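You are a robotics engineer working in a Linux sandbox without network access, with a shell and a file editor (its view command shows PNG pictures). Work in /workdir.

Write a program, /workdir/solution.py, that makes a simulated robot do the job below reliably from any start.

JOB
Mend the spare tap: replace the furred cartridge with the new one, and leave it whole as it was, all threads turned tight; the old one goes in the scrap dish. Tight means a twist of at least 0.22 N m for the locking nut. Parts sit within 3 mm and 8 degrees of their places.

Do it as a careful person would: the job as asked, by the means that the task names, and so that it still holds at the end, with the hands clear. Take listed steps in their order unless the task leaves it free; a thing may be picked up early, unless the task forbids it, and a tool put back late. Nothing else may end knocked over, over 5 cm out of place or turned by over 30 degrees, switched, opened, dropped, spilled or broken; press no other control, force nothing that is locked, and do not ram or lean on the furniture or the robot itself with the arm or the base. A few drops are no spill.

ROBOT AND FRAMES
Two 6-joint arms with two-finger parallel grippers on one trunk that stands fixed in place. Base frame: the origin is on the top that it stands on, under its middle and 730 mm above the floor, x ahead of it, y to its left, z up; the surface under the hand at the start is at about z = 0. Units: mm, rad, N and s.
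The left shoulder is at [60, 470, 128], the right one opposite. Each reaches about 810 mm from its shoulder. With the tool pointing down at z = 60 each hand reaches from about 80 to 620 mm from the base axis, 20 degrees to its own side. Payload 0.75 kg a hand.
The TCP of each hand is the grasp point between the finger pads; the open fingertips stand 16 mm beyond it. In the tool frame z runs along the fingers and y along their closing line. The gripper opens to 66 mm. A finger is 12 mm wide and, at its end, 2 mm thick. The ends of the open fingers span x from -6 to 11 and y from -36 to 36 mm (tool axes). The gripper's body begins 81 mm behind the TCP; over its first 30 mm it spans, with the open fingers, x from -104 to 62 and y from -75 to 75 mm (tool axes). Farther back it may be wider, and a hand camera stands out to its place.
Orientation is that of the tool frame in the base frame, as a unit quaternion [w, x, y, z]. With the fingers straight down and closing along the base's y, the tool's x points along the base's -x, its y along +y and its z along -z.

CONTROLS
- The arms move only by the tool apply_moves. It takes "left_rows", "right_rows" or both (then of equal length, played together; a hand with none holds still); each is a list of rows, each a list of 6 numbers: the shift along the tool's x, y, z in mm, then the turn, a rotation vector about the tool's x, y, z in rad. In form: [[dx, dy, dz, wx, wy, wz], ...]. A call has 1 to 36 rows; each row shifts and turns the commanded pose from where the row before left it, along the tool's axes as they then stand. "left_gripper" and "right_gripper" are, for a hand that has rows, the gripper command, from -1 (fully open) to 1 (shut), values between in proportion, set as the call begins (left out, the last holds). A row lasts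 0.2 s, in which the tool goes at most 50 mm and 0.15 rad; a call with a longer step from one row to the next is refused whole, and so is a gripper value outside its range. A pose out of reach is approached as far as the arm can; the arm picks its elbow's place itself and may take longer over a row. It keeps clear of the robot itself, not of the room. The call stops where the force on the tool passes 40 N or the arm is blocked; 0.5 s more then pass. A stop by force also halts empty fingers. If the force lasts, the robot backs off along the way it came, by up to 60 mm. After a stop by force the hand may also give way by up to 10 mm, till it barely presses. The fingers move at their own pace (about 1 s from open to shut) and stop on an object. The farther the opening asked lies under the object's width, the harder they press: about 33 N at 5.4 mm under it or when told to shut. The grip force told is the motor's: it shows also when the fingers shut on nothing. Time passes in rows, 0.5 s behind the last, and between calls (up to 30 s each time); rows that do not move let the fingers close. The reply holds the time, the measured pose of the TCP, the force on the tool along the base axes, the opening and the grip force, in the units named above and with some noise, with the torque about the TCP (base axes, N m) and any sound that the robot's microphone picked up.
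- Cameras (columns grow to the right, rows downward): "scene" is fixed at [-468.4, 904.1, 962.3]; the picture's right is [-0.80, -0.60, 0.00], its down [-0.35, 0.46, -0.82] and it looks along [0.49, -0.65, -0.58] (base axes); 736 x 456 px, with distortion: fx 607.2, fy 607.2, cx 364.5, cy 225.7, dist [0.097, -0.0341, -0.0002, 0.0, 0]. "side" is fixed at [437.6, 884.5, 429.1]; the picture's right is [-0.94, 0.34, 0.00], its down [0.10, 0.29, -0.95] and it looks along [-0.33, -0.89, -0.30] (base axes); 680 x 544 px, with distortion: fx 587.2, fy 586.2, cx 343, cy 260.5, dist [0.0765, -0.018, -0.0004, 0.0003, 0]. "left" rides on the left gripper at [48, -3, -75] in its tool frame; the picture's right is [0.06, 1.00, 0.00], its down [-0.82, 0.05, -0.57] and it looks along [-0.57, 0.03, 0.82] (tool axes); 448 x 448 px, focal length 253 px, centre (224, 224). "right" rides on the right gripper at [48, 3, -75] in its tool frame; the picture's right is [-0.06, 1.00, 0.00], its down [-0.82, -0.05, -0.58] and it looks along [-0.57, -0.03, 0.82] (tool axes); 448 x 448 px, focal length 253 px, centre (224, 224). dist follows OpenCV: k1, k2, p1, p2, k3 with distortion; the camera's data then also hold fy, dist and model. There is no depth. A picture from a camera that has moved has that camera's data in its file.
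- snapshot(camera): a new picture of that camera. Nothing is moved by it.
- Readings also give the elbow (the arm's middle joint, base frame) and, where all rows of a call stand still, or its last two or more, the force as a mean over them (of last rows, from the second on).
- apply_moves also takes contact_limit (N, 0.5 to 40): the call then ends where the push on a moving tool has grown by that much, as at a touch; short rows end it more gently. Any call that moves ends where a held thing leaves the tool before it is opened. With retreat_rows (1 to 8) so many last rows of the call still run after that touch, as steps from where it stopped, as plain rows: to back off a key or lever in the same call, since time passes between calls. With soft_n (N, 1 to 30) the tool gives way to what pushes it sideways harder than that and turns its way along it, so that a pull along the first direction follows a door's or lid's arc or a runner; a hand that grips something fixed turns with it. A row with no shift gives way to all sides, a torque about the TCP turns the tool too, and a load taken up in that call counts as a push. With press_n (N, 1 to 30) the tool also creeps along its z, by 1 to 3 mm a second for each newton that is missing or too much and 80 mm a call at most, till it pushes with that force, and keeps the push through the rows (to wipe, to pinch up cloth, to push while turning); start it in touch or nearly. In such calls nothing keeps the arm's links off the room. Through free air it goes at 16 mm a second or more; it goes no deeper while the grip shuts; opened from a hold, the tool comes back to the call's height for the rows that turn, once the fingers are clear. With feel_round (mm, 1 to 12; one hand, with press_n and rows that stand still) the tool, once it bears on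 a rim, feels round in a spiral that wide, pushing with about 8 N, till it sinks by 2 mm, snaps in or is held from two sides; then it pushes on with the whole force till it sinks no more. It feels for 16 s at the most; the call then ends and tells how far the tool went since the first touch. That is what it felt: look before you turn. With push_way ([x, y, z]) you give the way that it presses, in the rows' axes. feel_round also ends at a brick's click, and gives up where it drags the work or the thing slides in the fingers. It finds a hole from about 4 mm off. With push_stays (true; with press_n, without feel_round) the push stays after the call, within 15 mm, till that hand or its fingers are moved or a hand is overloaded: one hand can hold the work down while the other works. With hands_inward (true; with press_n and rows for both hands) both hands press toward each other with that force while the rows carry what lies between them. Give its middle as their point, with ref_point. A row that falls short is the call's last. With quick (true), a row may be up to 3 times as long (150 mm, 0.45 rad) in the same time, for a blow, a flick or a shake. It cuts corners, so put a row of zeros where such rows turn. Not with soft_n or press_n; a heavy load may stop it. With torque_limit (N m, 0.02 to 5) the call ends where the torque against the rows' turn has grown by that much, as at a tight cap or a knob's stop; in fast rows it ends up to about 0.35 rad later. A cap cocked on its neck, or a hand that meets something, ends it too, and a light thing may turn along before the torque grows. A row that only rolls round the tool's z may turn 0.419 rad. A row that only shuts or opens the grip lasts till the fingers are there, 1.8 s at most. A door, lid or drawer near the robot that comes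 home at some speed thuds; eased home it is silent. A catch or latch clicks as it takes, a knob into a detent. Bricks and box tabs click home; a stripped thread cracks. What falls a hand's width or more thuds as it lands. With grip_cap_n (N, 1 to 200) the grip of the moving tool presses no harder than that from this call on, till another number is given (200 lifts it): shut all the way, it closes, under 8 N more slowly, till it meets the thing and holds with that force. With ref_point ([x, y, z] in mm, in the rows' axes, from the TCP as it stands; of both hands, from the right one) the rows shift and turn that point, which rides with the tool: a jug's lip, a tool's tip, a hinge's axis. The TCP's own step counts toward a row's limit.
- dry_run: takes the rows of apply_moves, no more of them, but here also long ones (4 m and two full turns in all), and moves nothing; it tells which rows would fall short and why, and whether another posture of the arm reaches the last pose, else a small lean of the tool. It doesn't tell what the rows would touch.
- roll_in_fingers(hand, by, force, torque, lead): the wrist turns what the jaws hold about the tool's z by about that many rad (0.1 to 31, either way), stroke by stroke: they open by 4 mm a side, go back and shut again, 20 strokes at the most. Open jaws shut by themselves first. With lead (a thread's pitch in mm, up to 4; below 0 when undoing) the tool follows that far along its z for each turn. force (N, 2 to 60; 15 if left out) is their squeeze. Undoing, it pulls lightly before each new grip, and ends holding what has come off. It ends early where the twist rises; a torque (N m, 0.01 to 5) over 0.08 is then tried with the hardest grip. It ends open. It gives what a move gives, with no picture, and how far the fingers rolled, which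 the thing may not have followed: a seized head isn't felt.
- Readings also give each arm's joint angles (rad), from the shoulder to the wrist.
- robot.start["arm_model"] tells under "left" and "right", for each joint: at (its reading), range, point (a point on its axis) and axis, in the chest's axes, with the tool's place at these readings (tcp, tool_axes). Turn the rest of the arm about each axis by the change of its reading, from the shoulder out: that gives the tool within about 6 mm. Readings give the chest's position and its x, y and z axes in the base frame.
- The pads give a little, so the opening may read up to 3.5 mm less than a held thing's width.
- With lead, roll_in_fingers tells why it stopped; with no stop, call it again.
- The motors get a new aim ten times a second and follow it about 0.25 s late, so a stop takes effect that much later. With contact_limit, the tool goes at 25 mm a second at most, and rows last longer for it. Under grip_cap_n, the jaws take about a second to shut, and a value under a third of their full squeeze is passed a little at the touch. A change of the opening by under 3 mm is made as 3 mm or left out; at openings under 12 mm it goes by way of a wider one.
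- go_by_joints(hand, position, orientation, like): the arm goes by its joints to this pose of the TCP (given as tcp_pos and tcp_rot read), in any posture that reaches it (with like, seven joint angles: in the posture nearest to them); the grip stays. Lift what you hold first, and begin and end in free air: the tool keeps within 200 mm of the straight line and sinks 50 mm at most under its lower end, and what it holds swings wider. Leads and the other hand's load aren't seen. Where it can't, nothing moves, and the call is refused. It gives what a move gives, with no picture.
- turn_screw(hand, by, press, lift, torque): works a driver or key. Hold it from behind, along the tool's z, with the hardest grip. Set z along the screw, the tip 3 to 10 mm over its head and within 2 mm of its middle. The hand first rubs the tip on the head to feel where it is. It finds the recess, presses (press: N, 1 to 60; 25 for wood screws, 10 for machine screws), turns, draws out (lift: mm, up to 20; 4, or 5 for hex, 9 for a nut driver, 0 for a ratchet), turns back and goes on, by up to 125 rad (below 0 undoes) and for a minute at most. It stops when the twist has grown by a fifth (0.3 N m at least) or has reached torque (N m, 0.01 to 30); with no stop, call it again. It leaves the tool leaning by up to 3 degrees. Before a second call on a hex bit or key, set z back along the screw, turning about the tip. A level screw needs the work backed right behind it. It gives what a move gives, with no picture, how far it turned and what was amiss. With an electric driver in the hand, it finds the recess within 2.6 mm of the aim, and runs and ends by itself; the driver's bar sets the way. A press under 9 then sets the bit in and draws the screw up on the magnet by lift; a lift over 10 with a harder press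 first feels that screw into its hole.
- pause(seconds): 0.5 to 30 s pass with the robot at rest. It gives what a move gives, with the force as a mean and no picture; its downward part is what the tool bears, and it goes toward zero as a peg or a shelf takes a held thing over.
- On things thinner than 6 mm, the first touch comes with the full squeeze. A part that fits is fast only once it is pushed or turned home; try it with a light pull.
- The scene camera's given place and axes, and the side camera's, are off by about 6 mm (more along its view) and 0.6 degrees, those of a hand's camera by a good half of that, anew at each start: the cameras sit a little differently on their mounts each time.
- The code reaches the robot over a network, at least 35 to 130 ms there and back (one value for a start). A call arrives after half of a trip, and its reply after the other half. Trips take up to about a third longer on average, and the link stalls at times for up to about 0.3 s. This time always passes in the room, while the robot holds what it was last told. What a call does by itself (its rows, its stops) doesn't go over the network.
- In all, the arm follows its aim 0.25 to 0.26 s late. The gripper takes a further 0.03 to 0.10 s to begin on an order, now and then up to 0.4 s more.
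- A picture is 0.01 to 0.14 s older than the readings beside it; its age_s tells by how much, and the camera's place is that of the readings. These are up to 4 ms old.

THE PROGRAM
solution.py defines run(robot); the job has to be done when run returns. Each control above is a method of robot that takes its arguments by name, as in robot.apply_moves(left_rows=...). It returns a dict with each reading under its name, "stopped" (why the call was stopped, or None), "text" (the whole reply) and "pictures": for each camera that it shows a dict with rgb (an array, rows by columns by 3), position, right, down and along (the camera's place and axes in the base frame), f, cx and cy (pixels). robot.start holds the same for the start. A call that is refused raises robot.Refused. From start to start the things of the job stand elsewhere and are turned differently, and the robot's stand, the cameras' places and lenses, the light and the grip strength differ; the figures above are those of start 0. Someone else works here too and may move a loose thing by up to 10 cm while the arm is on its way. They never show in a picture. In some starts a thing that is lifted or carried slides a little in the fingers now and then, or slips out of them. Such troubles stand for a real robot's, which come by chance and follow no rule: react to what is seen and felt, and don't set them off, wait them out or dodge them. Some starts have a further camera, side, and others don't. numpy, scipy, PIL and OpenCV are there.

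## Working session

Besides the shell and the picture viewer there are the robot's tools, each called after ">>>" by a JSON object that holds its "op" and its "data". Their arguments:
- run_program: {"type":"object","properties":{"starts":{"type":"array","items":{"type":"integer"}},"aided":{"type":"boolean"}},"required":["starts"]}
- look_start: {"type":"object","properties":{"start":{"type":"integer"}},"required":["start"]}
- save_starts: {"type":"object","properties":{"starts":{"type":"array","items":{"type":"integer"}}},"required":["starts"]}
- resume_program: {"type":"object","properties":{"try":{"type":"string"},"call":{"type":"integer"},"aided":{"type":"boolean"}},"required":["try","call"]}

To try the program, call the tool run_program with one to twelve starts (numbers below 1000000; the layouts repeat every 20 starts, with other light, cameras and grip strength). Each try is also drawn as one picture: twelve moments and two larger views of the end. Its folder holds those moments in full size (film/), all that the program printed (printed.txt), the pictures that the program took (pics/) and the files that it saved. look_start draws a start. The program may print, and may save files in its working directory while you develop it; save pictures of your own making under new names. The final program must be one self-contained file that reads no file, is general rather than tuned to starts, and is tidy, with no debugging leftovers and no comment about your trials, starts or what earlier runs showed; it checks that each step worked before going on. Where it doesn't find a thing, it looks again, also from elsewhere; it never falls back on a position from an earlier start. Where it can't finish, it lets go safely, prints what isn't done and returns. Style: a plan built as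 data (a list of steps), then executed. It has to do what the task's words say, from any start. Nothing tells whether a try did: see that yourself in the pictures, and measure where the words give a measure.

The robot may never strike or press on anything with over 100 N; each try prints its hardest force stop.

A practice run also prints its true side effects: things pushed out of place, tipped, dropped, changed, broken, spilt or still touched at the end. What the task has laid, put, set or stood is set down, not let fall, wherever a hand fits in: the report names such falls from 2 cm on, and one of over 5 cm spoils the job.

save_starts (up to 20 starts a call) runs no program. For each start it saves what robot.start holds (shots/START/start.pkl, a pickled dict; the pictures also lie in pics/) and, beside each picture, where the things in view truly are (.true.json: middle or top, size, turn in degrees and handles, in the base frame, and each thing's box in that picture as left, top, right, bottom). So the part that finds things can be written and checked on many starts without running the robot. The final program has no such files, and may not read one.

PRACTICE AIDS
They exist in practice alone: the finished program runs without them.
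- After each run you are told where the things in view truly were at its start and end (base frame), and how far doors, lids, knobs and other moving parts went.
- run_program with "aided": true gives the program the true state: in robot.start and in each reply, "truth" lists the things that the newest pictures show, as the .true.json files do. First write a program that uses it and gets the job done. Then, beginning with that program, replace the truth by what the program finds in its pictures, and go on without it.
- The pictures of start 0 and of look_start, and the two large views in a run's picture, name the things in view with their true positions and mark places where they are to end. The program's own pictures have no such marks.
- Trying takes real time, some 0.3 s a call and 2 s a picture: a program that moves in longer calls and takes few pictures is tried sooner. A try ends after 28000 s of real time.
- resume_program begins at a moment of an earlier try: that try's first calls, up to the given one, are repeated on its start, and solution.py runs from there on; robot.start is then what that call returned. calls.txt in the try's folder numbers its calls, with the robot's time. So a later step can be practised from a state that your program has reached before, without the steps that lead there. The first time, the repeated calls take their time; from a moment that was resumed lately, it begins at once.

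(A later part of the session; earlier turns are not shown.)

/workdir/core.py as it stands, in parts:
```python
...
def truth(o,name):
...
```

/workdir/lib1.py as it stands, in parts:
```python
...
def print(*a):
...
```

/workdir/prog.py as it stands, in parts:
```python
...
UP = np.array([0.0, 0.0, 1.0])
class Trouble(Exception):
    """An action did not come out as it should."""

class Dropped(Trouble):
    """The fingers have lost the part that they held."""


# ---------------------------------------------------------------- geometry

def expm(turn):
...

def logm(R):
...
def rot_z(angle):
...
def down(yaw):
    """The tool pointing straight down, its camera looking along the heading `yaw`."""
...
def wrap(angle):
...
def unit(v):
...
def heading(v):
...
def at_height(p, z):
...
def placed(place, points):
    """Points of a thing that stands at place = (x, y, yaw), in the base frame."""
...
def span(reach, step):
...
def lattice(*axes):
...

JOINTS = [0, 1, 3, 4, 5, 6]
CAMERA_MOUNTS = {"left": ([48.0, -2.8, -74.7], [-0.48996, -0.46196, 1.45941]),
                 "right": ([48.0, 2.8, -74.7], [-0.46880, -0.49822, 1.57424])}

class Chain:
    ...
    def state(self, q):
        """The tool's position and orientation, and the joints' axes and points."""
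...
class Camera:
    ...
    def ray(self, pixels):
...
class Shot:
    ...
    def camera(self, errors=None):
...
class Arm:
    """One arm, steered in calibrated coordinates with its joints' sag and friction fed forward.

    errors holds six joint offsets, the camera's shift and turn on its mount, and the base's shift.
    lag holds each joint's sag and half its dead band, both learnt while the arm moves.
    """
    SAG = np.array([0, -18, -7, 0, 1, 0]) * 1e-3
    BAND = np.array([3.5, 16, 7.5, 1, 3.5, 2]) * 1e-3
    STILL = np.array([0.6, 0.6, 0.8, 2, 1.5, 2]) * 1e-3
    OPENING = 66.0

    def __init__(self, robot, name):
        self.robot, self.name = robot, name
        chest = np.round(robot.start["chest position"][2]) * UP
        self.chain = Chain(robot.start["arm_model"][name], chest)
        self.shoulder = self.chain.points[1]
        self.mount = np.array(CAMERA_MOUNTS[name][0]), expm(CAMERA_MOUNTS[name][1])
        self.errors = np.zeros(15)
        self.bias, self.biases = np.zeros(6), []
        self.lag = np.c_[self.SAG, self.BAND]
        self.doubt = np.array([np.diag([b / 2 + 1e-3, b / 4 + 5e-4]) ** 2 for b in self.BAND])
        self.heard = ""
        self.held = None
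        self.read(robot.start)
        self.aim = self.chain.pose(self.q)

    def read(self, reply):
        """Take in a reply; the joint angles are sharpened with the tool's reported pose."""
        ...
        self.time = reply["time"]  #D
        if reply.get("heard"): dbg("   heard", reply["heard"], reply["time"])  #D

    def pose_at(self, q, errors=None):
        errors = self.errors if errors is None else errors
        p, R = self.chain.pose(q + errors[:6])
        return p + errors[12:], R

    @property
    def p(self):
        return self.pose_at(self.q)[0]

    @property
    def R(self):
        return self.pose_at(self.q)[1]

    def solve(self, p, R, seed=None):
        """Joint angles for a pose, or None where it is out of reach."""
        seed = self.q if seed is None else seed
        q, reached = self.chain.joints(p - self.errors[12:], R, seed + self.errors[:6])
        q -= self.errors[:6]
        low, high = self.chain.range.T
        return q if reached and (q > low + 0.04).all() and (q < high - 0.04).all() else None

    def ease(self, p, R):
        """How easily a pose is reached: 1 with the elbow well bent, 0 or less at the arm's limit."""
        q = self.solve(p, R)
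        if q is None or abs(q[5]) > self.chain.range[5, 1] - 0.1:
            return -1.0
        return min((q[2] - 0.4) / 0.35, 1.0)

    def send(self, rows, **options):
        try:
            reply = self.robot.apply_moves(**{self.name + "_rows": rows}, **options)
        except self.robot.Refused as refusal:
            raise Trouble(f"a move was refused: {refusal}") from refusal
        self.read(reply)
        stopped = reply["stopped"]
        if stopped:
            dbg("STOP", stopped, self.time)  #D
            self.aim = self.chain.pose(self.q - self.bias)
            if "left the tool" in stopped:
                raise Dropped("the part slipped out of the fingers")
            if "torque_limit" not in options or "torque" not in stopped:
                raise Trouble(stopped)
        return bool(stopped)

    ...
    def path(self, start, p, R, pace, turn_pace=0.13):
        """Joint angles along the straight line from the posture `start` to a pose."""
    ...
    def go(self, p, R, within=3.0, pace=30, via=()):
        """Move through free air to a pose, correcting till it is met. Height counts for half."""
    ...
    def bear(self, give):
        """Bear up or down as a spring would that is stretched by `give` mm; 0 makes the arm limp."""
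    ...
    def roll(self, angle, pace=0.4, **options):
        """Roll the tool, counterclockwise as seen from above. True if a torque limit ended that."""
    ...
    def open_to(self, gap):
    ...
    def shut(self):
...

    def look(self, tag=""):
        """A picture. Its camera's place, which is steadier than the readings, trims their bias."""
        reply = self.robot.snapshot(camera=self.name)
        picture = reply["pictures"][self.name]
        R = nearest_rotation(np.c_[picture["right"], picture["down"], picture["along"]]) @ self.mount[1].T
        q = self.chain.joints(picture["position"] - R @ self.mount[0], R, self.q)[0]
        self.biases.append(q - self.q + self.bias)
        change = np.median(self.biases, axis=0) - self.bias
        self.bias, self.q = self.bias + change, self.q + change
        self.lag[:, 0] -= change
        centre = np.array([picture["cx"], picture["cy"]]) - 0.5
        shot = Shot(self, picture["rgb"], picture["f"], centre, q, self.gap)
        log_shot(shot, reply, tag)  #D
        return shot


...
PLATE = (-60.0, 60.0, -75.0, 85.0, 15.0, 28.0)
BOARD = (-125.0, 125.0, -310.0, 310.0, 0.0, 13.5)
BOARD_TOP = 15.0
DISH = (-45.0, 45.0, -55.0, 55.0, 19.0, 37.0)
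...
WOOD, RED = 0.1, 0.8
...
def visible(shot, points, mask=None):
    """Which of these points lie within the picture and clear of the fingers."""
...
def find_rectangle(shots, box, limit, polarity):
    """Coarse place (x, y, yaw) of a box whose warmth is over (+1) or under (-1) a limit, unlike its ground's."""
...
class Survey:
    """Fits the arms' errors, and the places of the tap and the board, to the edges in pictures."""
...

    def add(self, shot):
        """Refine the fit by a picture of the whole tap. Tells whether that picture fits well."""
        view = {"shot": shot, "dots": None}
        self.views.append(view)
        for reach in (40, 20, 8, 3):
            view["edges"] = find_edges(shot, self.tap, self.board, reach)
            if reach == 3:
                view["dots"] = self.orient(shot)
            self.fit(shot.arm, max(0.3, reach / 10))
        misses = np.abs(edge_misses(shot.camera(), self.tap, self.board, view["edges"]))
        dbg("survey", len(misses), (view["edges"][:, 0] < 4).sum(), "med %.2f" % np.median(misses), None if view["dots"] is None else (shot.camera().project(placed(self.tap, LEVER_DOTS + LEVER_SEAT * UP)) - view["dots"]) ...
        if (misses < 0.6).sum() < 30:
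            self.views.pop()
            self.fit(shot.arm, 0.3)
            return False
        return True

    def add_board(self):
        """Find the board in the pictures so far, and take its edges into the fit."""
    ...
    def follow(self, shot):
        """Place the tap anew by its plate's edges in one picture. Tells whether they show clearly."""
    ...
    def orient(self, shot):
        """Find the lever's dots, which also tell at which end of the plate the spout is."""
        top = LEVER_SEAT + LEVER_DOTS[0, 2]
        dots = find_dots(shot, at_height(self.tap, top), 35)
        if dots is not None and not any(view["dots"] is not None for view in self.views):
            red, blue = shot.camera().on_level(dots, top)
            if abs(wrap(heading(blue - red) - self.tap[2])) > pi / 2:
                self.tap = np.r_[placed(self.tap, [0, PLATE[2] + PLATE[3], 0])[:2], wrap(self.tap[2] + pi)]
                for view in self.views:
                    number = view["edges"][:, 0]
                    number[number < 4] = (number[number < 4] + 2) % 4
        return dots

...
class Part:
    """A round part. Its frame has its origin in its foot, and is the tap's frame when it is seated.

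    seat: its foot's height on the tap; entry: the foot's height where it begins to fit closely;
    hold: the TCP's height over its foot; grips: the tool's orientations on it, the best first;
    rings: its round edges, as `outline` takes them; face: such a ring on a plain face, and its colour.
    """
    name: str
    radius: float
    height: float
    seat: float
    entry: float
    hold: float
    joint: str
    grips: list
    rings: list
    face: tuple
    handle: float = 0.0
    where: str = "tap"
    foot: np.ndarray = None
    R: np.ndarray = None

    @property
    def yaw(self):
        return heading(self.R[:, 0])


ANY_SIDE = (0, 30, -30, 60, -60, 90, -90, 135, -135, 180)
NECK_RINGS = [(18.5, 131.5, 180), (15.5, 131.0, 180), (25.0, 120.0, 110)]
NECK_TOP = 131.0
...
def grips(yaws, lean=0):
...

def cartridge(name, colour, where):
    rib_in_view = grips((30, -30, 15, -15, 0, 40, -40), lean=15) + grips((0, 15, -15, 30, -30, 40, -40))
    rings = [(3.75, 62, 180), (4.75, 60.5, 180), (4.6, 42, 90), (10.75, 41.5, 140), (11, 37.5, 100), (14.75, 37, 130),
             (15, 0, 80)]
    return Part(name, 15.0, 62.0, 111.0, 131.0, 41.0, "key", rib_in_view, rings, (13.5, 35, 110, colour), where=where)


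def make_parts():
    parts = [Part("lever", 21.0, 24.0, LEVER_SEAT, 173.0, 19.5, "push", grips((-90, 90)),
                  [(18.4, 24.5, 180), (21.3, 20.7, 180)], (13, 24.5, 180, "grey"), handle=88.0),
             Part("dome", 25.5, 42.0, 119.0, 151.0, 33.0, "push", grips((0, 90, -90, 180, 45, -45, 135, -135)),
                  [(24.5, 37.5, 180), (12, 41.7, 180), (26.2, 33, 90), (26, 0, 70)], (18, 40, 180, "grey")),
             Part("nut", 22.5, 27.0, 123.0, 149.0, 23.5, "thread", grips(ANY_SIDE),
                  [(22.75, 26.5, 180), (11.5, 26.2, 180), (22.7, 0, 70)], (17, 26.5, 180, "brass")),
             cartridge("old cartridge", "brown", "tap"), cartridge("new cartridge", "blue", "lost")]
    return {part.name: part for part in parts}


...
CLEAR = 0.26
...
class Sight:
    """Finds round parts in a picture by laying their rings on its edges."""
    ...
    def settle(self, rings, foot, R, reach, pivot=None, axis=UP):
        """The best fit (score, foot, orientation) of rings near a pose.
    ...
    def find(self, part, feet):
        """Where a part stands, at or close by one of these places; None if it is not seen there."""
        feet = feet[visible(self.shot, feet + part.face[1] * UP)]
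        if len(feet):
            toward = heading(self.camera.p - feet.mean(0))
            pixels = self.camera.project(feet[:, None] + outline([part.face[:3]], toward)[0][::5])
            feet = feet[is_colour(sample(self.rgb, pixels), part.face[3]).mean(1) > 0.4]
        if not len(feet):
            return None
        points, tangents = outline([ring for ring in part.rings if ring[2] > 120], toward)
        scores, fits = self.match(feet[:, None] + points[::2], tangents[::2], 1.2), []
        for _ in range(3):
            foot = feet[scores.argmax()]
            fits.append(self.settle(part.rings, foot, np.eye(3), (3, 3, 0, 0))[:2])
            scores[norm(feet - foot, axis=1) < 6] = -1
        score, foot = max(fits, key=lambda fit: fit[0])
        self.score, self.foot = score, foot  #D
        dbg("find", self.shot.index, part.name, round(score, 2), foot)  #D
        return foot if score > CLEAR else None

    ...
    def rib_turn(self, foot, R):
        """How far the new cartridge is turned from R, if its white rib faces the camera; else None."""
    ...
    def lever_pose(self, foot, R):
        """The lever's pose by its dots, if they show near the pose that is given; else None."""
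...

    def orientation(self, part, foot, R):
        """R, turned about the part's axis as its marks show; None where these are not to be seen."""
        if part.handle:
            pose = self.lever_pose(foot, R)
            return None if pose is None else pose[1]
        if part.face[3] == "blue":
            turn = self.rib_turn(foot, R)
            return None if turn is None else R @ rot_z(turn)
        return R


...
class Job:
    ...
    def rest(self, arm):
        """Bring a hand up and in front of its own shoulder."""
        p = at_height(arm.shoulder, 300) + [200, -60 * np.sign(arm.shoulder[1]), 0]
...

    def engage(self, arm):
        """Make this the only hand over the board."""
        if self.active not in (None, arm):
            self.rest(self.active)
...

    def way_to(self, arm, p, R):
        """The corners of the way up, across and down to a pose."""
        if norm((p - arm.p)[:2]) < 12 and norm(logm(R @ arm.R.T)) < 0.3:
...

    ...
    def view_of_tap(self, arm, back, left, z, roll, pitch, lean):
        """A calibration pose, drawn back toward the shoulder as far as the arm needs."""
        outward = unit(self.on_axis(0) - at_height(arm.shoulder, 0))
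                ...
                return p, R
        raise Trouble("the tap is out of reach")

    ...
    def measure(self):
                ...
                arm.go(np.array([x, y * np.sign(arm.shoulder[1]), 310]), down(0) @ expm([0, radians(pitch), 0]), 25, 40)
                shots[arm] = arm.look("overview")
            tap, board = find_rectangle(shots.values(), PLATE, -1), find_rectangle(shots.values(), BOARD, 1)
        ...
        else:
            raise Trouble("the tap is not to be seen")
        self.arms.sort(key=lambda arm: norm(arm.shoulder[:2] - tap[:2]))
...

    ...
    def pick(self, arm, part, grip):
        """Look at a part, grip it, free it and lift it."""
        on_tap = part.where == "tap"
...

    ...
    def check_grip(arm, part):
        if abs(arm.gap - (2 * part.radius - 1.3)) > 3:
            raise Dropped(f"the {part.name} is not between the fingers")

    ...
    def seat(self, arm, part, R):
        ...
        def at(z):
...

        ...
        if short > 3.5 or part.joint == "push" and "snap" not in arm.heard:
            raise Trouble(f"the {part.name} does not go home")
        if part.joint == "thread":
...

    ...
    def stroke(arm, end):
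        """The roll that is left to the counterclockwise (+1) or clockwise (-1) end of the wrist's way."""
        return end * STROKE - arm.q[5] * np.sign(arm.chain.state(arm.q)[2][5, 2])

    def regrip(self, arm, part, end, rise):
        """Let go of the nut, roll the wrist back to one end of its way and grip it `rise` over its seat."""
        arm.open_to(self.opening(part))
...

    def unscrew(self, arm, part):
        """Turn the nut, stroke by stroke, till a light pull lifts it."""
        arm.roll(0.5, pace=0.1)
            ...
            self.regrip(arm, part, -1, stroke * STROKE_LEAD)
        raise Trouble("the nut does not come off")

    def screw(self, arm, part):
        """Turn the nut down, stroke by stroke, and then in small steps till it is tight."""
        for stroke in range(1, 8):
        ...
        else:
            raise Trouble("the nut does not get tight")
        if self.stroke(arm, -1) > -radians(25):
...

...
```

```bash
cd /workdir && cp src/f_job.py old/f_job_021.py && cat > src/f_bench.py <<'E'
# ---------------------------------------------------------------- what stands where

MAST_RADIUS = 45.0


def hand_points(gap):
    """Points on the hand's outside, in the tool frame."""
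    fingers = [(x * (1 + (16 - z) / 100), side * (gap / 2 + 3 + 0.42 * (16 - z)), z)
               for x in (-7, 11) for side in (-1, 1) for z in (16, 0, -20, -40, -60, -80)]
    body = [(x, y, -81) for x in np.linspace(-104, 62, 7) for y in np.linspace(-75, 75, 7)]
    return np.array(fingers + body + [(x, y, -65) for x in (40, 75) for y in (-22, 22)], float)


def beside(points, place, box):
    """How far points lie from a box, as seen from above."""
    x, y, _ = ((points - at_height(place, 0)) @ rot_z(place[2])).T
    return np.hypot(x - np.clip(x, *box[:2]), y - np.clip(y, *box[2:4]))


def clearance(points, obstacles, above=True):
    """Least distance of points from obstacles, each a place, a box and a margin round it."""
    least = np.inf
    for place, box, margin in obstacles:
        aside = beside(points, place, box) - margin
        least = min(least, (np.maximum(aside, points[:, 2] - box[5]) if above else aside).min())
    return least


class Bench:
    """What is known of the things' places, and which hand can take a part from one to another."""

    def __init__(self, arms):
        self.arms = arms
        self.parts = make_parts()
        self.survey = self.dish = None

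    def on_axis(self, z):
        return at_height(self.survey.tap, z)

    def stack(self, but=None):
        """The parts on the tap, the uppermost first."""
        return [part for part in self.parts.values() if part.where == "tap" and part is not but]

    def tap_top(self, but=None):
        return max([NECK_TOP] + [part.foot[2] + part.height for part in self.stack(but)])

    def grounded(self, points):
        """The points, each put down on what lies under it."""
        points = np.array(points) * [1, 1, 0]
        for place, box, z in ((self.survey.board, BOARD, BOARD_TOP), (self.survey.tap, PLATE, PLATE[5]),
                              (self.dish, DISH, DISH[4])):
            points[beside(points, place, box) == 0, 2] = z
        return points

    def obstacles(self, but=None, tap=True):
        found = [((0, 0, 0), (0, 0, 0, 0, 0, 1000), MAST_RADIUS)]
        if tap:
            boxes = ((0, 0, 0, 0, 0, self.tap_top()), 27), ((0, 0, 0, 115, 0, 115), 14), (PLATE, 0)
            found += [(self.survey.tap, box, margin) for box, margin in boxes]
        if self.dish is not None:
            found.append((self.dish, DISH, 0))
        for part in self.parts.values():
            if part is not but and part.where in ("board", "dish"):
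                place, top = at_height(part.foot, part.yaw), part.foot[2] + part.height
                found += [(place, (0, 0, 0, 0, 0, top), part.radius), (place, (0, 0, 0, part.handle, 0, top), 12)]
        return found

    def travel_height(self, a, b, hang, but=None):
        """The height at which the TCP may go from a to b with something that hangs so far under it."""
        near_tap = norm(np.linspace(a[:2], b[:2], 30) - self.survey.tap[:2], axis=1).min() < 170
        return (self.tap_top(but) if near_tap else 115.0) + hang + 14

    @staticmethod
    def room(arm, p, R, obstacles, gap=Arm.OPENING):
        """How easily a hand takes a pose: 1 with room and reach to spare, 0 or less not at all."""
        return min(clearance(p + hand_points(gap) @ R.T, obstacles) / 12, arm.ease(p, R))

    def ease(self, arm, part, foot, R, where):
        """How easily the tool, turned as R, gets at a part that stands at `foot`, on the scale of `room`."""
        p = foot + part.hold * UP
        above = at_height(p, max(self.travel_height(p, p, part.hold, part), foot[2] + part.height + 30))
        return min(self.room(arm, p, R, self.obstacles(part, tap=where != "tap"), part.opening), arm.ease(above, R))

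    def route(self, part, goal):
        """The hand, its grip on the part, and where, at which place and how turned it will leave the part.

        Where no grip serves at both ends, the part is first put down within reach of a better one.
        """
        def first_ease(hold):
            return self.ease(hold[0], part, part.foot, part.R @ hold[1], part.where)

        holds = [(arm, grip) for grip in part.grips for arm in self.arms]
        best, route = 0, None
        for rank, hold in enumerate(holds):
            ease = first_ease(hold) - 0.005 * rank
            if ease > best + 0.05:
                last_ease, foot, yaw = self.end_pose([hold], part, goal)
                if min(ease, last_ease) > best:
                    best, route = min(ease, last_ease), (*hold, goal, foot, yaw)
        if best < 0.2 and goal != "board":
            first = max(holds + [(arm, rot_z(pi) @ grip) for arm, grip in holds], key=first_ease)
            second = max(holds, key=lambda hold: self.end_pose([hold], part, goal)[0])
            ease, foot, yaw = self.end_pose([first, second], part, "board")
            if min(ease, first_ease(first), self.end_pose([second], part, goal)[0]) > best + 0.1:
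                route = (*first, "board", foot, yaw)
        if route is None:
            raise Trouble(f"the {part.name} is out of reach")
        dbg("ease", best)  #D
        return route

    def end_pose(self, holds, part, goal):
        """The ease, place and yaw of the easiest pose in which each of these holds can leave a part at its goal."""
        yaw, obstacles = self.survey.tap[2], self.obstacles(part)
        if goal == "tap":
            ends = [(self.on_axis(part.seat), yaw)]
        elif goal == "dish":
            ends = [(at_height(self.dish, DISH[4]), part.yaw + turn) for turn in radians(ANY_SIDE)]
        else:
            spots = placed(self.survey.board, lattice(np.arange(-90, 61, 15), span(260, 10), [BOARD_TOP]))
            spots = spots[beside(spots + (part.handle + 30) * rot_z(yaw)[:, 1], self.survey.board, BOARD) == 0]
            ends = [(foot, yaw) for foot in sorted(spots, key=lambda foot: norm(foot - self.on_axis(0)))]
        best = (0, None, None)
        for foot, yaw in ends:
            body = foot + np.linspace(0, part.handle, 4)[:, None] * rot_z(yaw)[:, 1]
            ease = min((clearance(body, obstacles, above=False) - part.radius) / 35, 1) if goal == "board" else 1
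            for arm, grip in holds:
                if ease > best[0] + 0.05:
                    ease = min(ease, self.ease(arm, part, foot, rot_z(yaw) @ grip, goal))
            if ease > best[0] + 0.05:
                best = ease, foot, yaw
            if ease > 0.9:
                break
        return best


E
rm src/f_job.py
cat > src/g_job.py <<'E'
# ---------------------------------------------------------------- the job

# Calibration views: back and to the left of the tap, height, the wrist's roll, its two leans (degrees).
SURVEY_VIEWS = [(30, 0, 270, 0, 15, 0), (0, 0, 230, 75, 0, 0), (0, 0, 230, 160, 0, 0), (40, 30, 240, 100, -15, -15),
                (0, 0, 230, -75, 0, 0), (0, 0, 230, -160, 0, 0), (40, -30, 240, -100, -15, 15)]
ALL_ROUND = (0, 120, -120, 60, -60, 180)
STROKE = radians(160)
THREAD, STROKE_LEAD = 4.7, 1.33
# The twist's reading includes the wrist's friction, so both lie well over the 0.22 N m that is asked.
TIGHT, TIGHT_ENOUGH = 0.37, 0.31


class Job(Bench):
    def __init__(self, robot):
        super().__init__([Arm(robot, name) for name in ("left", "right")])
        self.active = None

    # -- the steps

    def measure(self):
        """Find the tap and the board, and calibrate both arms on them."""
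        for x, y, pitch in ((240, 140, 12), (300, 140, 8), (190, 240, 0)):
            shots = {}
            for arm in self.arms:
                arm.errors = np.zeros(15)
                arm.go(np.array([x, y * np.sign(arm.shoulder[1]), 310]), grips([0], -pitch)[0], 25, 40)
                TAG("overview")  #D
                shots[arm] = arm.look()
            tap = find_rectangle(shots.values(), PLATE, WOOD, -1)
            if tap is not None:
                break
        else:
            raise Trouble("the tap is not to be seen")
        self.arms.sort(key=lambda arm: norm(arm.shoulder[:2] - tap[:2]))
        self.survey, self.active = Survey(tap), self.arms[1]
        for arm in self.arms:
            self.engage(arm)
            self.survey.add(shots[arm])
            good = 0
            for view in SURVEY_VIEWS:
                arm.go(*self.survey_pose(arm, *view), within=25, pace=40)
                TAG("survey")  #D
                good += self.survey.add(arm.look())
            if good < len(SURVEY_VIEWS) - 2 or not self.survey.oriented:
                raise Trouble("the tap is not clear in the pictures")
            if arm is self.arms[0]:
                self.survey.add_board()

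    def find_dish(self):
        self.dish = self.seek("dish", DISH, RED, 1, self.dish)

    def find_part(self, name):
        """Look for a part, round where it was and then all over the board, till a close look bears it out."""
        part = self.parts[name]
        feet = self.grounded(placed(self.survey.board, lattice(span(180, 3), span(360, 3), [0])))
        feet = np.vstack([feet, [self.on_axis(part.seat + rise) for rise in range(0, 25, 3)]])
        for shot in self.views(part.foot):
            foot = Sight(shot).find(part, feet)
            if foot is not None:
                if self.inspect(part, foot):
                    return
                feet = feet[norm(feet - foot, axis=1) > 10]
        raise Trouble(f"the {name} is not to be seen")

    def bring(self, name, goal):
        """Bring a part to the "board", the "dish" or the "tap"; one that is on the tap is fitted anew."""
        part = self.parts[name]
        if part.where == "lost":
            self.find_part(name)
        if part.where == goal != "tap":
            return
        if part.where == "tap":
            part.foot, part.R = self.on_axis(part.foot[2]), rot_z(self.survey.tap[2])
        for _ in range(3):
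            arm, grip, stop, foot, yaw = self.route(part, goal)
            dbg("ROUTE", part.name, part.where, "->", stop, arm.name, np.degrees([heading(-grip[:, 0]), np.arccos(-grip[2, 2])]), foot, np.degrees(yaw))  #D
            self.pick(arm, part, grip)
            if stop == "tap":
                self.mount(arm, part)
            elif stop == "dish":
                self.find_dish()
                self.set_down(arm, part, stop, *self.end_pose([(arm, grip)], part, stop)[1:])
            else:
                self.set_down(arm, part, stop, foot, yaw)
            if stop == goal:
                return
        raise Trouble(f"the {name} does not get there")

    def stand_clear(self):
        for arm in self.arms:
            self.rest(arm)

    def recover(self):
        """Free the hand after a failed step. What it still holds is put on the board, to be looked at anew."""
        arm = self.active
        if arm is None:
            return
        part = arm.held
        arm.bear(0)
        if part is not None:
            arm.shut()
            part.foot = at_height(arm.p, BOARD_TOP)
        if part is None or arm.gap < 5:
            arm.held = None
            arm.open_to(arm.gap + 19)
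        self.rise(arm, pace=6)
        try:
            if arm.held is not None:
                self.set_down(arm, part, "board", *self.end_pose([(arm, arm.grasp[1].T)], part, "board")[1:])
        finally:
            if part is not None:
                part.where = "lost"

    # -- moving about

    @staticmethod
    def home(arm, z):
        return at_height(arm.shoulder, z) + [200, -60 * np.sign(arm.shoulder[1]), 0]

    def rest(self, arm):
        """Bring a hand up and in front of its own shoulder."""
        p = self.home(arm, 300)
        arm.go(p, down(0), 25, 40, self.way_to(arm, p, down(0)))
        self.active = None if self.active is arm else self.active

    def engage(self, arm):
        """Make this the only hand over the board."""
        if self.active not in (None, arm):
            self.rest(self.active)
        self.active = arm

    def way_to(self, arm, p, R):
        """The corners of the way up, across and down to a pose."""
        if self.survey is None or norm((p - arm.p)[:2]) < 12 and norm(logm(R @ arm.R.T)) < 0.3:
            return []
        z = self.travel_height(arm.p, p, arm.hang)
        return [(at_height(at, z), turned) for at, turned in ((arm.p, arm.R), (p, R)) if at[2] < z - 4]

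    def travel(self, arm, p, R, within):
        self.engage(arm)
        arm.go(p, R, within, via=self.way_to(arm, p, R))

    def rise(self, arm, pace):
        z = self.travel_height(arm.p, arm.p, arm.hang)
        if arm.p[2] < z:
            arm.go(at_height(arm.p, z), arm.R, 5, pace)

    # -- looking

    def survey_pose(self, arm, back, left, z, roll, pitch, lean):
        """A calibration pose, drawn back toward the shoulder as far as the arm needs."""
        outward = unit(self.on_axis(0) - at_height(arm.shoulder, 0))
        aside = np.cross(UP, outward)
        R = expm(radians(pitch) * aside + radians(lean) * outward) @ down(heading(outward) + radians(roll))
        for further in range(0, 300, 15):
            p = self.on_axis(z) - (back + further) * outward + left * aside
            if arm.ease(p, R) > 0:
                return p, R
        raise Trouble("the tap is out of reach")

    def look_at(self, arm, point, R, z):
        """A picture of a point, past whatever the hand holds, with the tool turned as R and at the height z."""
        seat, turn = arm.mount
        p = point - R @ seat
        rays = [R @ turn @ [aside, -0.4, 1] for aside in ((0,) if arm.held is None else (-0.5, 0.5))]
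        places = sorted((p + ray * (z - p[2]) / ray[2] for ray in rays), key=lambda at: norm(at - arm.shoulder))
        for share in np.arange(0, 1, 0.04):
            for p in places:
                p = p + share * (self.home(arm, z) - p)
                if self.room(arm, p, R, self.obstacles(tap=False)) > 0:
                    self.travel(arm, p, R, 6)
                    return arm.look()
        raise Trouble("there is no room to look from")

    def views(self, near):
        """Wide pictures: of the place `near`, or without one those of the survey, and then of all the board."""
        points = list(placed(self.survey.board, [(0, y, BOARD_TOP) for y in (-200, 0, 200)]))
        if near is None:
            yield from (view["shot"] for view in self.survey.views[::-1])
        else:
            points.insert(0, at_height(near, BOARD_TOP))
        for point in points:
            arm = min(self.arms, key=lambda arm: (arm.held is None, norm(arm.shoulder - point)))
            for turn in radians((0, 100, -100)):
                TAG("wide")  #D
                yield self.look_at(arm, point, down(heading(point - arm.shoulder) + turn), 240)

    def seek(self, name, box, limit, polarity, near):
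        """The place of the plate or the dish, once a picture bears out the one before it."""
        shots = []
        for shot in self.views(near):
            shots.append(shot)
            place = find_rectangle(shots, box, limit, polarity)
            if place is not None and near is not None and norm((place - near)[:2]) < 10:
                return place
            near = place
        raise Trouble(f"the {name} is not to be seen")

    def inspect(self, part, foot):
        """Look closely, and from as many sides as its rib takes, whether a part stands there."""
        on_tap = foot[2] > NECK_TOP - 30
        p = foot + (part.height + 30) * UP
        arms = sorted(self.arms, key=lambda arm: norm(arm.shoulder - foot))
        for arm, R in ((arm, R) for lean in (15, 0) for arm in arms for R in grips(ALL_ROUND, lean)):
            R = rot_z(heading(foot - arm.shoulder)) @ R
            if self.room(arm, p, R, self.obstacles(part, tap=not on_tap)) > 0:
                self.travel(arm, p, R, 4)
                arm.open_to(Arm.OPENING)
                TAG("inspect " + part.name)  #D
                sight = Sight(arm.look())
                pose = sight.pose(part, foot, part.R, (9, 9, 6 * on_tap, 0))
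                if pose is None:
                    return False
                if on_tap or not part.ribbed or sight.rib_turn(*pose) is not None:
                    part.foot, part.R = pose if on_tap else (at_height(pose[0], foot[2]), pose[1])
                    part.where = "tap" if on_tap else "dish" if beside(foot, self.dish, DISH) == 0 else "board"
                    return True
        return False

    def sight_tap(self, shot):
        """Place the tap anew by its plate and its top. Tells whether that top is as it should be."""
        plate, sight, stack = self.survey.follow(shot), Sight(shot), self.stack()
        if stack:
            pose = sight.pose(stack[0], self.on_axis(stack[0].foot[2]), rot_z(self.survey.tap[2]), (5, 5, 0, 0))
        else:
            score, *pose = sight.settle(NECK_RINGS, self.on_axis(0), np.eye(3), (5, 5, 0, 0))
            dbg("neck", round(score, 2), pose[0])  #D
            pose = pose if score > CLEAR else None
        dbg("tap", self.survey.tap * [1, 1, 57.3], None if pose is None else pose[0] - self.on_axis(0))  #D
        if pose is not None:
            self.survey.tap = np.r_[pose[0][:2], self.survey.tap[2]]
        elif not plate:
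            self.survey.move_to(self.seek("tap", PLATE, WOOD, -1, self.survey.tap))
            raise Trouble("the tap is not where it was")
        return pose is not None

    def sight_part(self, part, shot):
        """Bring the place of a part that stands under the hand up to date."""
        if part.where == "tap":
            pose = (self.on_axis(0), rot_z(self.survey.tap[2])) if self.sight_tap(shot) else None
        else:
            pose = Sight(shot).pose(part, part.foot, part.R, (9, 9, 0, 0))
        if pose is None:
            part.where = "lost"
            raise Trouble(f"the {part.name} is not where it was")
        part.foot, part.R = at_height(pose[0], part.foot[2]), pose[1]

    def hover(self, arm, part, foot, R):
        """Hold the part over a place, and look how it sits between the fingers."""
        self.travel(arm, *arm.holding(foot, R), 2)
        TAG("held " + part.name)  #D
        shot = arm.look()
        if arm.gap < 5:
            raise Trouble(f"the {part.name} is not in the hand")
        (p, tool), (offset, turn) = arm.pose_at(shot.q), arm.grasp
        pose = Sight(shot).pose(part, p + tool @ offset - 6 * UP, tool @ turn, (4, 4, 11, radians(9)), p, tool[:, 1])
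        if pose is not None:
            arm.grasp = (pose[0] - p) @ tool, tool.T @ pose[1]
            dbg("in hand", tool @ (arm.grasp[0] - offset), np.degrees(logm(pose[1] @ (tool @ turn).T)))  #D

    # -- taking and leaving a part

    def pick(self, arm, part, grip):
        """Look at a part, grip it, free it and lift it."""
        on_tap = part.where == "tap"
        self.engage(arm)
        arm.open_to(part.opening)
        self.travel(arm, part.foot + (part.height + 30) * UP, part.R @ grip, 1.5)
        TAG("above " + part.name)  #D
        self.sight_part(part, arm.look())
        R = part.R @ grip
        arm.go(part.foot + part.hold * UP, R, 0.8, pace=12, via=[(part.foot + (part.height + 24) * UP, R)])
        if on_tap and part.joint == "thread":
            arm.roll(self.stroke(arm, -1))
        self.grip(arm, part)
        if on_tap:
            if part.joint == "thread":
                self.unscrew(arm, part)
                R = down(heading(-arm.R[:, 0]))
            arm.go(self.on_axis(arm.p[2] + 12), R, 4, pace=3)
        arm.held, part.where = part, "hand"
        arm.grasp = -part.hold * UP @ grip, grip.T
        self.rise(arm, pace=8 if on_tap else 25)

    @staticmethod
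    def grip(arm, part):
        arm.shut()
        if not -4.5 < arm.gap - 2 * part.radius < 3:
            part.where = "lost"
            raise Trouble(f"the {part.name} is not between the fingers")

    @staticmethod
    def lower(arm, foot, R):
        """Lower the held part in short steps till it is at `foot` or rests on something."""
        p, tool = arm.holding(foot, R)
        height = max(arm.p[2] - p[2], 0)
        for z in np.linspace(height, 0, int(height / 6.5) + 2)[1:]:
            arm.step(p + z * UP, tool, pace=2, learn=False)
            dbg("lower", round(foot[2] + z), arm.p - p - z * UP, arm.force)  #D
            if arm.p[2] - p[2] - z > 4.5:
                return

    @staticmethod
    def let_go(arm, part):
        """Open the fingers and take them straight up, clear of the part."""
        arm.held = None
        arm.open_to(part.opening)
        arm.go(at_height(arm.p, part.foot[2] + part.height + 30), arm.R, 4, pace=12)

    def set_down(self, arm, part, where, foot, yaw):
        if foot is None:
            raise Trouble(f"there is no place for the {part.name} within reach")
        self.hover(arm, part, foot + 35 * UP, rot_z(yaw))
        arm.go(*arm.holding(foot + 16 * UP, rot_z(yaw)), 2, pace=15)
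        self.lower(arm, foot - 2 * UP, rot_z(yaw))
        part.where, part.foot, part.R = where, foot, rot_z(yaw)
        self.let_go(arm, part)
        TAG("left " + part.name)  #D
        self.sight_part(part, arm.look())

    # -- at the tap

    def mount(self, arm, part):
        """Put the held part on the tap, make it fast, and look whether it sits right."""
        def facing():
            if part.joint == "thread":
                return down(heading(self.on_axis(0) - arm.shoulder) + STROKE) @ arm.grasp[1]
            return rot_z(self.survey.tap[2])

        top = self.tap_top()
        p, tool = arm.holding(self.on_axis(top + 14), facing())
        TAG("tap for " + part.name)  #D
        self.sight_tap(self.look_at(arm, self.on_axis(top), tool, p[2]))
        R = facing()
        self.hover(arm, part, self.on_axis(top + 14), R)
        arm.go(*arm.holding(self.on_axis(part.entry + 4), R), 0.5, pace=5, via=[arm.holding(self.on_axis(top + 8), R)])
        TAG("entry " + part.name); arm.look()  #D
        arm.heard = ""
        self.insert(arm, part, self.on_axis(part.seat + THREAD * (part.joint == "thread")), R)
        arm.held, part.where, part.foot = None, "tap", self.on_axis(part.seat)
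        if part.joint == "thread":
            self.screw(arm, part)
        self.let_go(arm, part)
        if part.joint == "push":
            self.press(arm, part)
        TAG("left " + part.name)  #D
        pose = Sight(arm.look()).pose(part, self.on_axis(part.seat + 4), R, (3, 3, 9, 0))
        dbg("sits", None if pose is None else (pose[0] - part.foot, np.degrees(logm(pose[1] @ R.T)[2]).round(1)))  #D
        if pose is None or norm(pose[0] - part.foot) > 4 or part.handle and norm(logm(pose[1] @ R.T)) > radians(5):
            part.where = "lost"
            raise Trouble(f"the {part.name} does not sit right")

    def insert(self, arm, part, foot, R):
        """Lower the held part to `foot`; where it sticks, stir it under a light push and go on."""
        for size in (0, 1.2, 2.0, 3.0, 2.0, 1.2):
            if size:
                z = arm.p[2] - 2.5
                ring = [arm.holding(foot + size * rot_z(angle)[:, 0], R @ rot_z(radians(3 * size) * np.sin(angle / 2)))
                        for angle in np.linspace(0, 4 * pi, 17)]
                ring = [(at_height(p, z), tool) for p, tool in ring + [arm.holding(foot, R)]]
                arm.step(*ring[-1], pace=2, via=ring[:-1], learn=False)
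                dbg("STIR", size, arm.p - ring[-1][0], arm.force)  #D
            self.lower(arm, foot, R)
            arm.bear(-2.5)
            short = arm.p[2] - arm.holding(foot, R)[0][2]
            dbg("short", round(short, 1))  #D
            if short < 3.5:
                arm.bear(0)
                return
        raise Trouble(f"the {part.name} does not go home")

    def press(self, arm, part):
        """Press on a part with both fingertips till it snaps home."""
        R, top = down(heading(-arm.R[:, 0])), part.seat + part.face[1] + FINGERTIPS
        arm.open_to(2 * part.face[0] - 4)
        arm.go(self.on_axis(top + 6), R, 1.2, pace=8)
        arm.step(self.on_axis(top - 1), R, pace=2, learn=False)
        for give in range(-5, -41, -5):
            if arm.heard.rfind("snap") > arm.heard.rfind("pop") or arm.force[2] > 31:
                break
            arm.bear(give)
        arm.bear(0)
        if "snap" not in arm.heard: dbg("NO SNAP")  #D
        arm.go(self.on_axis(part.seat + part.height + 30), R, 4, pace=8)
        arm.open_to(part.opening)

    @staticmethod
    def stroke(arm, end):
        """The roll that is left to the counterclockwise (+1) or clockwise (-1) end of the wrist's way."""
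        return end * STROKE - arm.q[5] * np.sign(arm.chain.state(arm.q)[2][5, 2])

    def regrip(self, arm, part, end, rise):
        """Let go of the nut, roll the wrist back to one end of its way and grip it `rise` over its seat."""
        arm.open_to(part.opening)
        arm.roll(self.stroke(arm, end))
        p, R = self.on_axis(part.seat + part.hold + np.clip(rise, 0, THREAD)), down(heading(-arm.R[:, 0]))
        if norm((arm.p - p) * [1, 1, 0.7]) > 1.3 or norm(logm(R @ arm.R.T)) > 0.015:
            arm.go(p, R, 1.0)
        self.grip(arm, part)

    def unscrew(self, arm, part):
        """Turn the nut, stroke by stroke, till a light pull lifts it."""
        arm.roll(0.5, pace=0.1)
        for stroke in range(1, 9):
            arm.roll(self.stroke(arm, 1), pace=0.3)
            dbg("stroke", arm.p, arm.gap, arm.twist)  #D
            if stroke * STROKE_LEAD > THREAD:
                p, R = self.on_axis(arm.p[2]), down(heading(-arm.R[:, 0]))
                arm.step(p + 9 * UP, R, pace=4, learn=False)
                dbg("pull", arm.p[2] - p[2], arm.force)  #D
                if arm.p[2] - p[2] > 5.5:
                    return
                arm.step(p, R, pace=4, learn=False)
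            self.regrip(arm, part, -1, stroke * STROKE_LEAD)
        raise Trouble("the nut does not come off")

    def screw(self, arm, part):
        """Turn the nut down, stroke by stroke, and then in small steps till it is tight."""
        for stroke in range(1, 8):
            arm.bear(-1.5)
            stopped = arm.roll(self.stroke(arm, -1), pace=0.25 if stroke < 3 else 0.1, torque_limit=0.15)
            dbg("stroke", arm.p, arm.gap, arm.twist, stopped, np.degrees(arm.q[5]))  #D
            arm.bear(0)
            if stopped:
                break
            self.regrip(arm, part, 1, THREAD - stroke * STROKE_LEAD)
        if not stopped or stroke < 3:
            raise Trouble("the nut does not run down its thread")
        if self.stroke(arm, -1) > -radians(25):
            self.regrip(arm, part, 0, 0)
        twist = 0
        for _ in range(9):
            arm.roll(-radians(2.5), pace=0.03)
            twist = max(twist, arm.twist)
            dbg("tighten", arm.twist, arm.p, arm.gap)  #D
            if twist > TIGHT:
                break
        arm.bear(0)
        if twist < TIGHT_ENOUGH:
            raise Trouble("the nut does not get tight")


E
cat > src/h_plan.py <<'E'
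# ---------------------------------------------------------------- the plan

PLAN = [("find the tap and calibrate the arms", Job.measure, ()),
        ("find the scrap dish", Job.find_dish, ()),
        ("find the new cartridge", Job.find_part, ("new cartridge",)),
        ("take the lever off", Job.bring, ("lever", "board")),
        ("take the dome off", Job.bring, ("dome", "board")),
        ("unscrew the locking nut", Job.bring, ("nut", "board")),
        ("put the old cartridge in the scrap dish", Job.bring, ("old cartridge", "dish")),
        ("fit the new cartridge", Job.bring, ("new cartridge", "tap")),
        ("screw the locking nut on tight", Job.bring, ("nut", "tap")),
        ("press the dome on", Job.bring, ("dome", "tap")),
        ("press the lever on", Job.bring, ("lever", "tap")),
        ("take the hands away", Job.stand_clear, ())]
ATTEMPTS = 5


def carry_out(job, text, action, arguments, troubled=False):
    """Try a step till it works, freeing the hand after each trouble. Tells whether it did work."""
    for _ in range(ATTEMPTS):
        try:
            if troubled:
                job.recover()
            dbg("=====", text, job.arms[0].robot._n - 1)  #D
            action(job, *arguments)
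            return True
        except Trouble as trouble:
            print(f"Trying to {text}: {trouble}.")
            log_trouble(job, trouble)  #D
            troubled = True
    return False


def run(robot):
    job = Job(robot)
    JOB.append(job)  #D
    for number, step in enumerate(PLAN):
        if not carry_out(job, *step):
            carry_out(job, *PLAN[-1], troubled=True)
            print("Not done: " + "; ".join(text for text, _, _ in PLAN[number:-1]) + ".")
            return
    print("The tap is mended.")
E
python3 - <<'E'
import re
def sub(f,a,b,n=1):
    s=open(f).read(); assert a in s,(f,a); open(f,'w').write(s.replace(a,b) if n==0 else s.replace(a,b,n))
sub('src/a_base.py','''class Dropped(Trouble):
    """The fingers have lost the part that they held."""


''','')
f='src/b_arm.py'
sub(f,'''            if "left the tool" in stopped:
                raise Dropped("the part slipped out of the fingers")
''','')
sub(f,'JOINTS = [0, 1, 3, 4, 5, 6]\n','JOINTS = [0, 1, 3, 4, 5, 6]\nFINGERTIPS = 16.0\n')
sub(f,'        self.held = None\n','        self.held = self.grasp = None\n')
sub(f,'''    lag holds each joint's sag and half its dead band, both learnt while the arm moves.
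''','''    lag holds each joint's sag and half its dead band, both learnt while the arm moves.
    grasp holds the foot and the orientation of the held part, in the tool frame.
''')
sub(f,'''    def solve(self, p, R, seed=None):''','''    @property
    def hang(self):
        """How far the fingers, or the part that they hold, reach under the TCP."""
        return FINGERTIPS if self.held is None else norm(self.grasp[0])

    def holding(self, foot, R):
        """The tool's pose that brings the held part to a pose."""
        tool = R @ self.grasp[1].T
        return foot - tool @ self.grasp[0], tool

    def solve(self, p, R, seed=None):''')
sub(f,'def look(self, tag=""):','def look(self):')
sub(f,'log_shot(shot, reply, tag)','log_shot(shot, reply)')
f='src/c_survey.py'
sub(f,'''    def add(self, shot):''','''    @property
    def oriented(self):
        """Whether the lever's dots have shown at which end of the plate the spout is."""
        return any(view["dots"] is not None for view in self.views)

    def turn_round(self):
        self.tap = np.r_[placed(self.tap, [0, PLATE[2] + PLATE[3], 0])[:2], wrap(self.tap[2] + pi)]

    def move_to(self, place):
        """Take the plate's new place; the spout is at the end that is nearer to its old heading."""
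        yaw, self.tap = self.tap[2], place
        if abs(wrap(place[2] - yaw)) > pi / 2:
            self.turn_round()

    def add(self, shot):''')
sub(f,'''        """Find the lever's dots, which also tell at which end of the plate the spout is."""''','''        """Find the lever's dots, and turn the tap round where they ask for it."""''')
sub(f,'''if dots is not None and not any(view["dots"] is not None for view in self.views):''','if dots is not None and not self.oriented:')
sub(f,'''                self.tap = np.r_[placed(self.tap, [0, PLATE[2] + PLATE[3], 0])[:2], wrap(self.tap[2] + pi)]
                for view''','''                self.turn_round()
                for view''')
f='src/d_parts.py'
sub(f,'''    where: str = "tap"
    foot: np.ndarray = None
    R: np.ndarray = None

''','''    ribbed: bool = False

    def __post_init__(self):
        self.where, self.foot, self.R = "tap", self.seat * UP, np.eye(3)

    @property
    def opening(self):
        return min(2 * self.radius + 19, Arm.OPENING)

''')
sub(f,'def cartridge(name, colour, where):','def cartridge(name, colour):')
sub(f,', (13.5, 35, 110, colour), where=where)',', (13.5, 35, 110, colour))')
sub(f,'''def make_parts():
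''','''def make_parts():
    """The parts, in the order in which they come off, and the new cartridge, which has yet to be found."""
    new = cartridge("new cartridge", "blue")
    new.ribbed, new.where, new.foot = True, "lost", None
''')
sub(f,'cartridge("old cartridge", "brown", "tap"), cartridge("new cartridge", "blue", "lost")]','cartridge("old cartridge", "brown"), new]')
sub(f,'''rings: its round edges, as `outline` takes them; face: such a ring on a plain face, and its colour.
''','''rings: its round edges, as `outline` takes them; face: such a ring on a plain face, and its colour.
    It is on the "tap", on the "board", in the "dish", in the "hand" or "lost".
''')
f='src/e_sight.py'
s=open(f).read()
i=s.index('    def orientation(')
s=s[:i]+'''    def pose(self, part, foot, R, *search):
        """The pose of a part near the one that is given, sought as by `settle`; None if it is not seen."""
        if part.handle:
            pose = self.lever_pose(foot, R)
            log_pose(self, part, 1, pose)  #D
            return pose
        score, foot, R = self.settle(part.rings, foot, R, *search)
        turn = self.rib_turn(foot, R) if part.ribbed else None
        log_pose(self, part, score, (foot, R @ rot_z(turn or 0)))  #D
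        return (foot, R @ rot_z(turn or 0)) if score > CLEAR else None


'''
s=s.replace('''        """Where a part stands, at or close by one of these places; None if it is not seen there."""
        feet = feet[visible(self.shot, feet + part.face[1] * UP)]
''','''        """Where a part stands, at or close by one of these places; None if it is not seen there."""
        feet = feet[visible(self.shot, feet + part.face[1] * UP) & (norm(feet - self.camera.p, axis=1) < 430)]
''')
open(f,'w').write(s)
E
cat > dev.py <<'E'
import pickle, traceback, numpy as np, cv2
np.set_printoptions(precision=1,suppress=True,linewidth=250)
_f=[None]; LOG=[]; LAST={}; JOB=[]; _tag=['']; T0=[]
NAMES={'lever':"tap lever",'dome':"dome cover",'nut':"locking nut",'old cartridge':"furred cartridge",'new cartridge':"new cartridge"}
def TAG(t): _tag[0]=t
def dbg(*a):
    if _f[0] is None: _f[0]=open('dbg.txt','w')
    print(*a,file=_f[0],flush=True)
def things(T):
    if T is None: return {}
    return {t['name']:t for t in (T if isinstance(T,list) else T['things']) if 'centre' in t}
def log_shot(sh,reply):
    sh.truth=things(reply.get('truth')); LAST.update(sh.truth); sh.index=len(LOG); sh.tag=_tag[0]
    a=sh.arm
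    if not T0 and 'dome cover' in sh.truth: T0.append(np.array(sh.truth['dome cover']['centre'])*[1,1,0])
    LOG.append(dict(tag=sh.tag,hand=a.name,rgb=sh.rgb,q=sh.q,f=sh.f,c=sh.centre,gap=sh.gap,truth=sh.truth,errors=a.errors.copy(),time=a.time,held=getattr(a.held,'name',None),call=a.robot._n-1))
TAP0=[]
def rz(a): return np.array([[np.cos(a),-np.sin(a),0],[np.sin(a),np.cos(a),0],[0,0,1]])
def log_pose(sight,part,score,pose):
    sh=sight.shot; t=sh.truth.get(NAMES[part.name]); msg=''
    if t is not None and T0 and JOB and pose is not None:
        if not TAP0: TAP0.append(JOB[0].survey.tap.copy())
        tap=TAP0[0]; R=rz(np.radians(t['yaw']+90)); c=np.array(t['centre'],float); c[2]=t['foot_top_z'][0]
        if part.name=='lever': c-=R[:,1]*33.5
        if 'cart' in part.name: c+=R[:,0]*.8
        c=rz(tap[2])@(c-T0[0])+[tap[0],tap[1],0]; R=rz(tap[2])@R; M=pose[1]@R.T
        msg=f"err {pose[0]-c} yaw {np.degrees(np.arctan2(M[1,0],M[0,0])):.1f} tilt {np.degrees(np.arccos(min(1,pose[1][2,2]))):.1f}/{t['tilt']}"
    dbg('POSE',sh.index,sh.tag,'|',part.name,'%.2f'%score,None if pose is None else pose[0],msg)
def log_trouble(job,e):
    dbg('TROUBLE',e,[(f.name,f.lineno) for f in traceback.extract_tb(e.__traceback__)][1:],job.arms[0].robot._n-1)
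def dump(robot,**k):
    st={n:v for n,v in robot.start.items() if n!='pictures'}
    pickle.dump(dict(start=st,log=LOG,steps=STEPS,**k),open('log.pkl','wb'))
STEPS=[]
def log_step(a,postures,aims,way,learn):
    STEPS.append(dict(hand=a.name,t=a.time,q0=postures[0],goal=postures[-1],aim=aims[-1],way=way.copy(),q=a.q.copy(),lag=a.lag.copy(),learn=learn,n=len(aims),held=getattr(a.held,'name',None),bias=a.bias.copy(),prev=postures[-2]))
E
cat > t_full.py <<'E'
def run(robot):
    try: prog.run(robot)
    except Exception as e:
        dbg('CRASH',traceback.format_exc()); print('CRASH',repr(e))
    finally:
        job=JOB[0]; dump(robot,tap=TAP0[0] if TAP0 else job.survey and job.survey.tap,board=job.survey and job.survey.board)
E
cat > build.py <<'E'
import sys,glob,re
src=''.join(open(f).read() for f in sorted(glob.glob('/workdir/src/[a-y]_*.py')))
mode=sys.argv[1] if len(sys.argv)>1 else 'dev'
if mode=='final':
    out=''.join(l for l in src.splitlines(True) if not l.rstrip().endswith('#D'))
    open('/workdir/solution.py','w').write(out.rstrip()+'\n')
else:
    head='import sys; sys.path.insert(0,"/workdir")\nfrom dev import *\n'
    open('/workdir/prog.py','w').write(head+src)
    tail=open(sys.argv[2]).read() if len(sys.argv)>2 else ''
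    open('/workdir/solution.py','w').write('import sys; sys.path.insert(0,"/workdir")\nfrom prog import *\nimport prog\n'+tail)
E
python3 build.py dev t_full.py; python3 -c "import prog"; cat r2.py
```

```text
from off import *
import json
E=[]
prog.dbg=lambda *a: E.append(a[1]) if a[0]=='ease' else None
arms,shots,D=load('019_start7')
r=Fake(); r.start=D['start']
for st in range(20):
    T={}
    for f in glob.glob(f'shots/{st}/**/*.true.json',recursive=True): T.update(things(json.load(open(f))))
    j=Job(r); tap=np.r_[T['dome cover']['centre'][:2],0.]; j.survey=Survey(tap,tap+[50,10,0]); j.arms.sort(key=lambda a:norm(a.shoulder[:2]-tap[:2]))
    j.dish=at_height(T['scrap dish']['centre'],radians(T['scrap dish']['yaw'])); n=j.parts['new cartridge']; n.foot=at_height(T['new cartridge']['centre'],15); n.R=rot_z(radians(T['new cartridge']['yaw']+90)); n.where='board'
    out=[]
    for text,act,args in PLAN[1:-1]:
        p=j.parts[args[0]]; goal={Job.take_off:'board',Job.scrap:'dish',Job.fit:'tap'}[act]
        try: arm,g,stop,foot,yaw=j.route(p,goal)
        except Trouble as e: out.append('FAIL'); break
        out.append(f"{arm.name[0]}{np.degrees(heading(-g[:,0])):.0f}/{np.degrees(np.arccos(-g[2,2])):.0f}"+('RELAY' if stop!=goal else '')+(str((foot-tap).round()[:2].astype(int).tolist()) if goal=='board' else ''))
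        out[-1]+='(%.1f)'%E[-1]
        p.where,p.foot,p.R=goal,foot,rot_z(yaw)
    print(st,T['scrap dish']['size'],tap[:2],' '.join(out))
```

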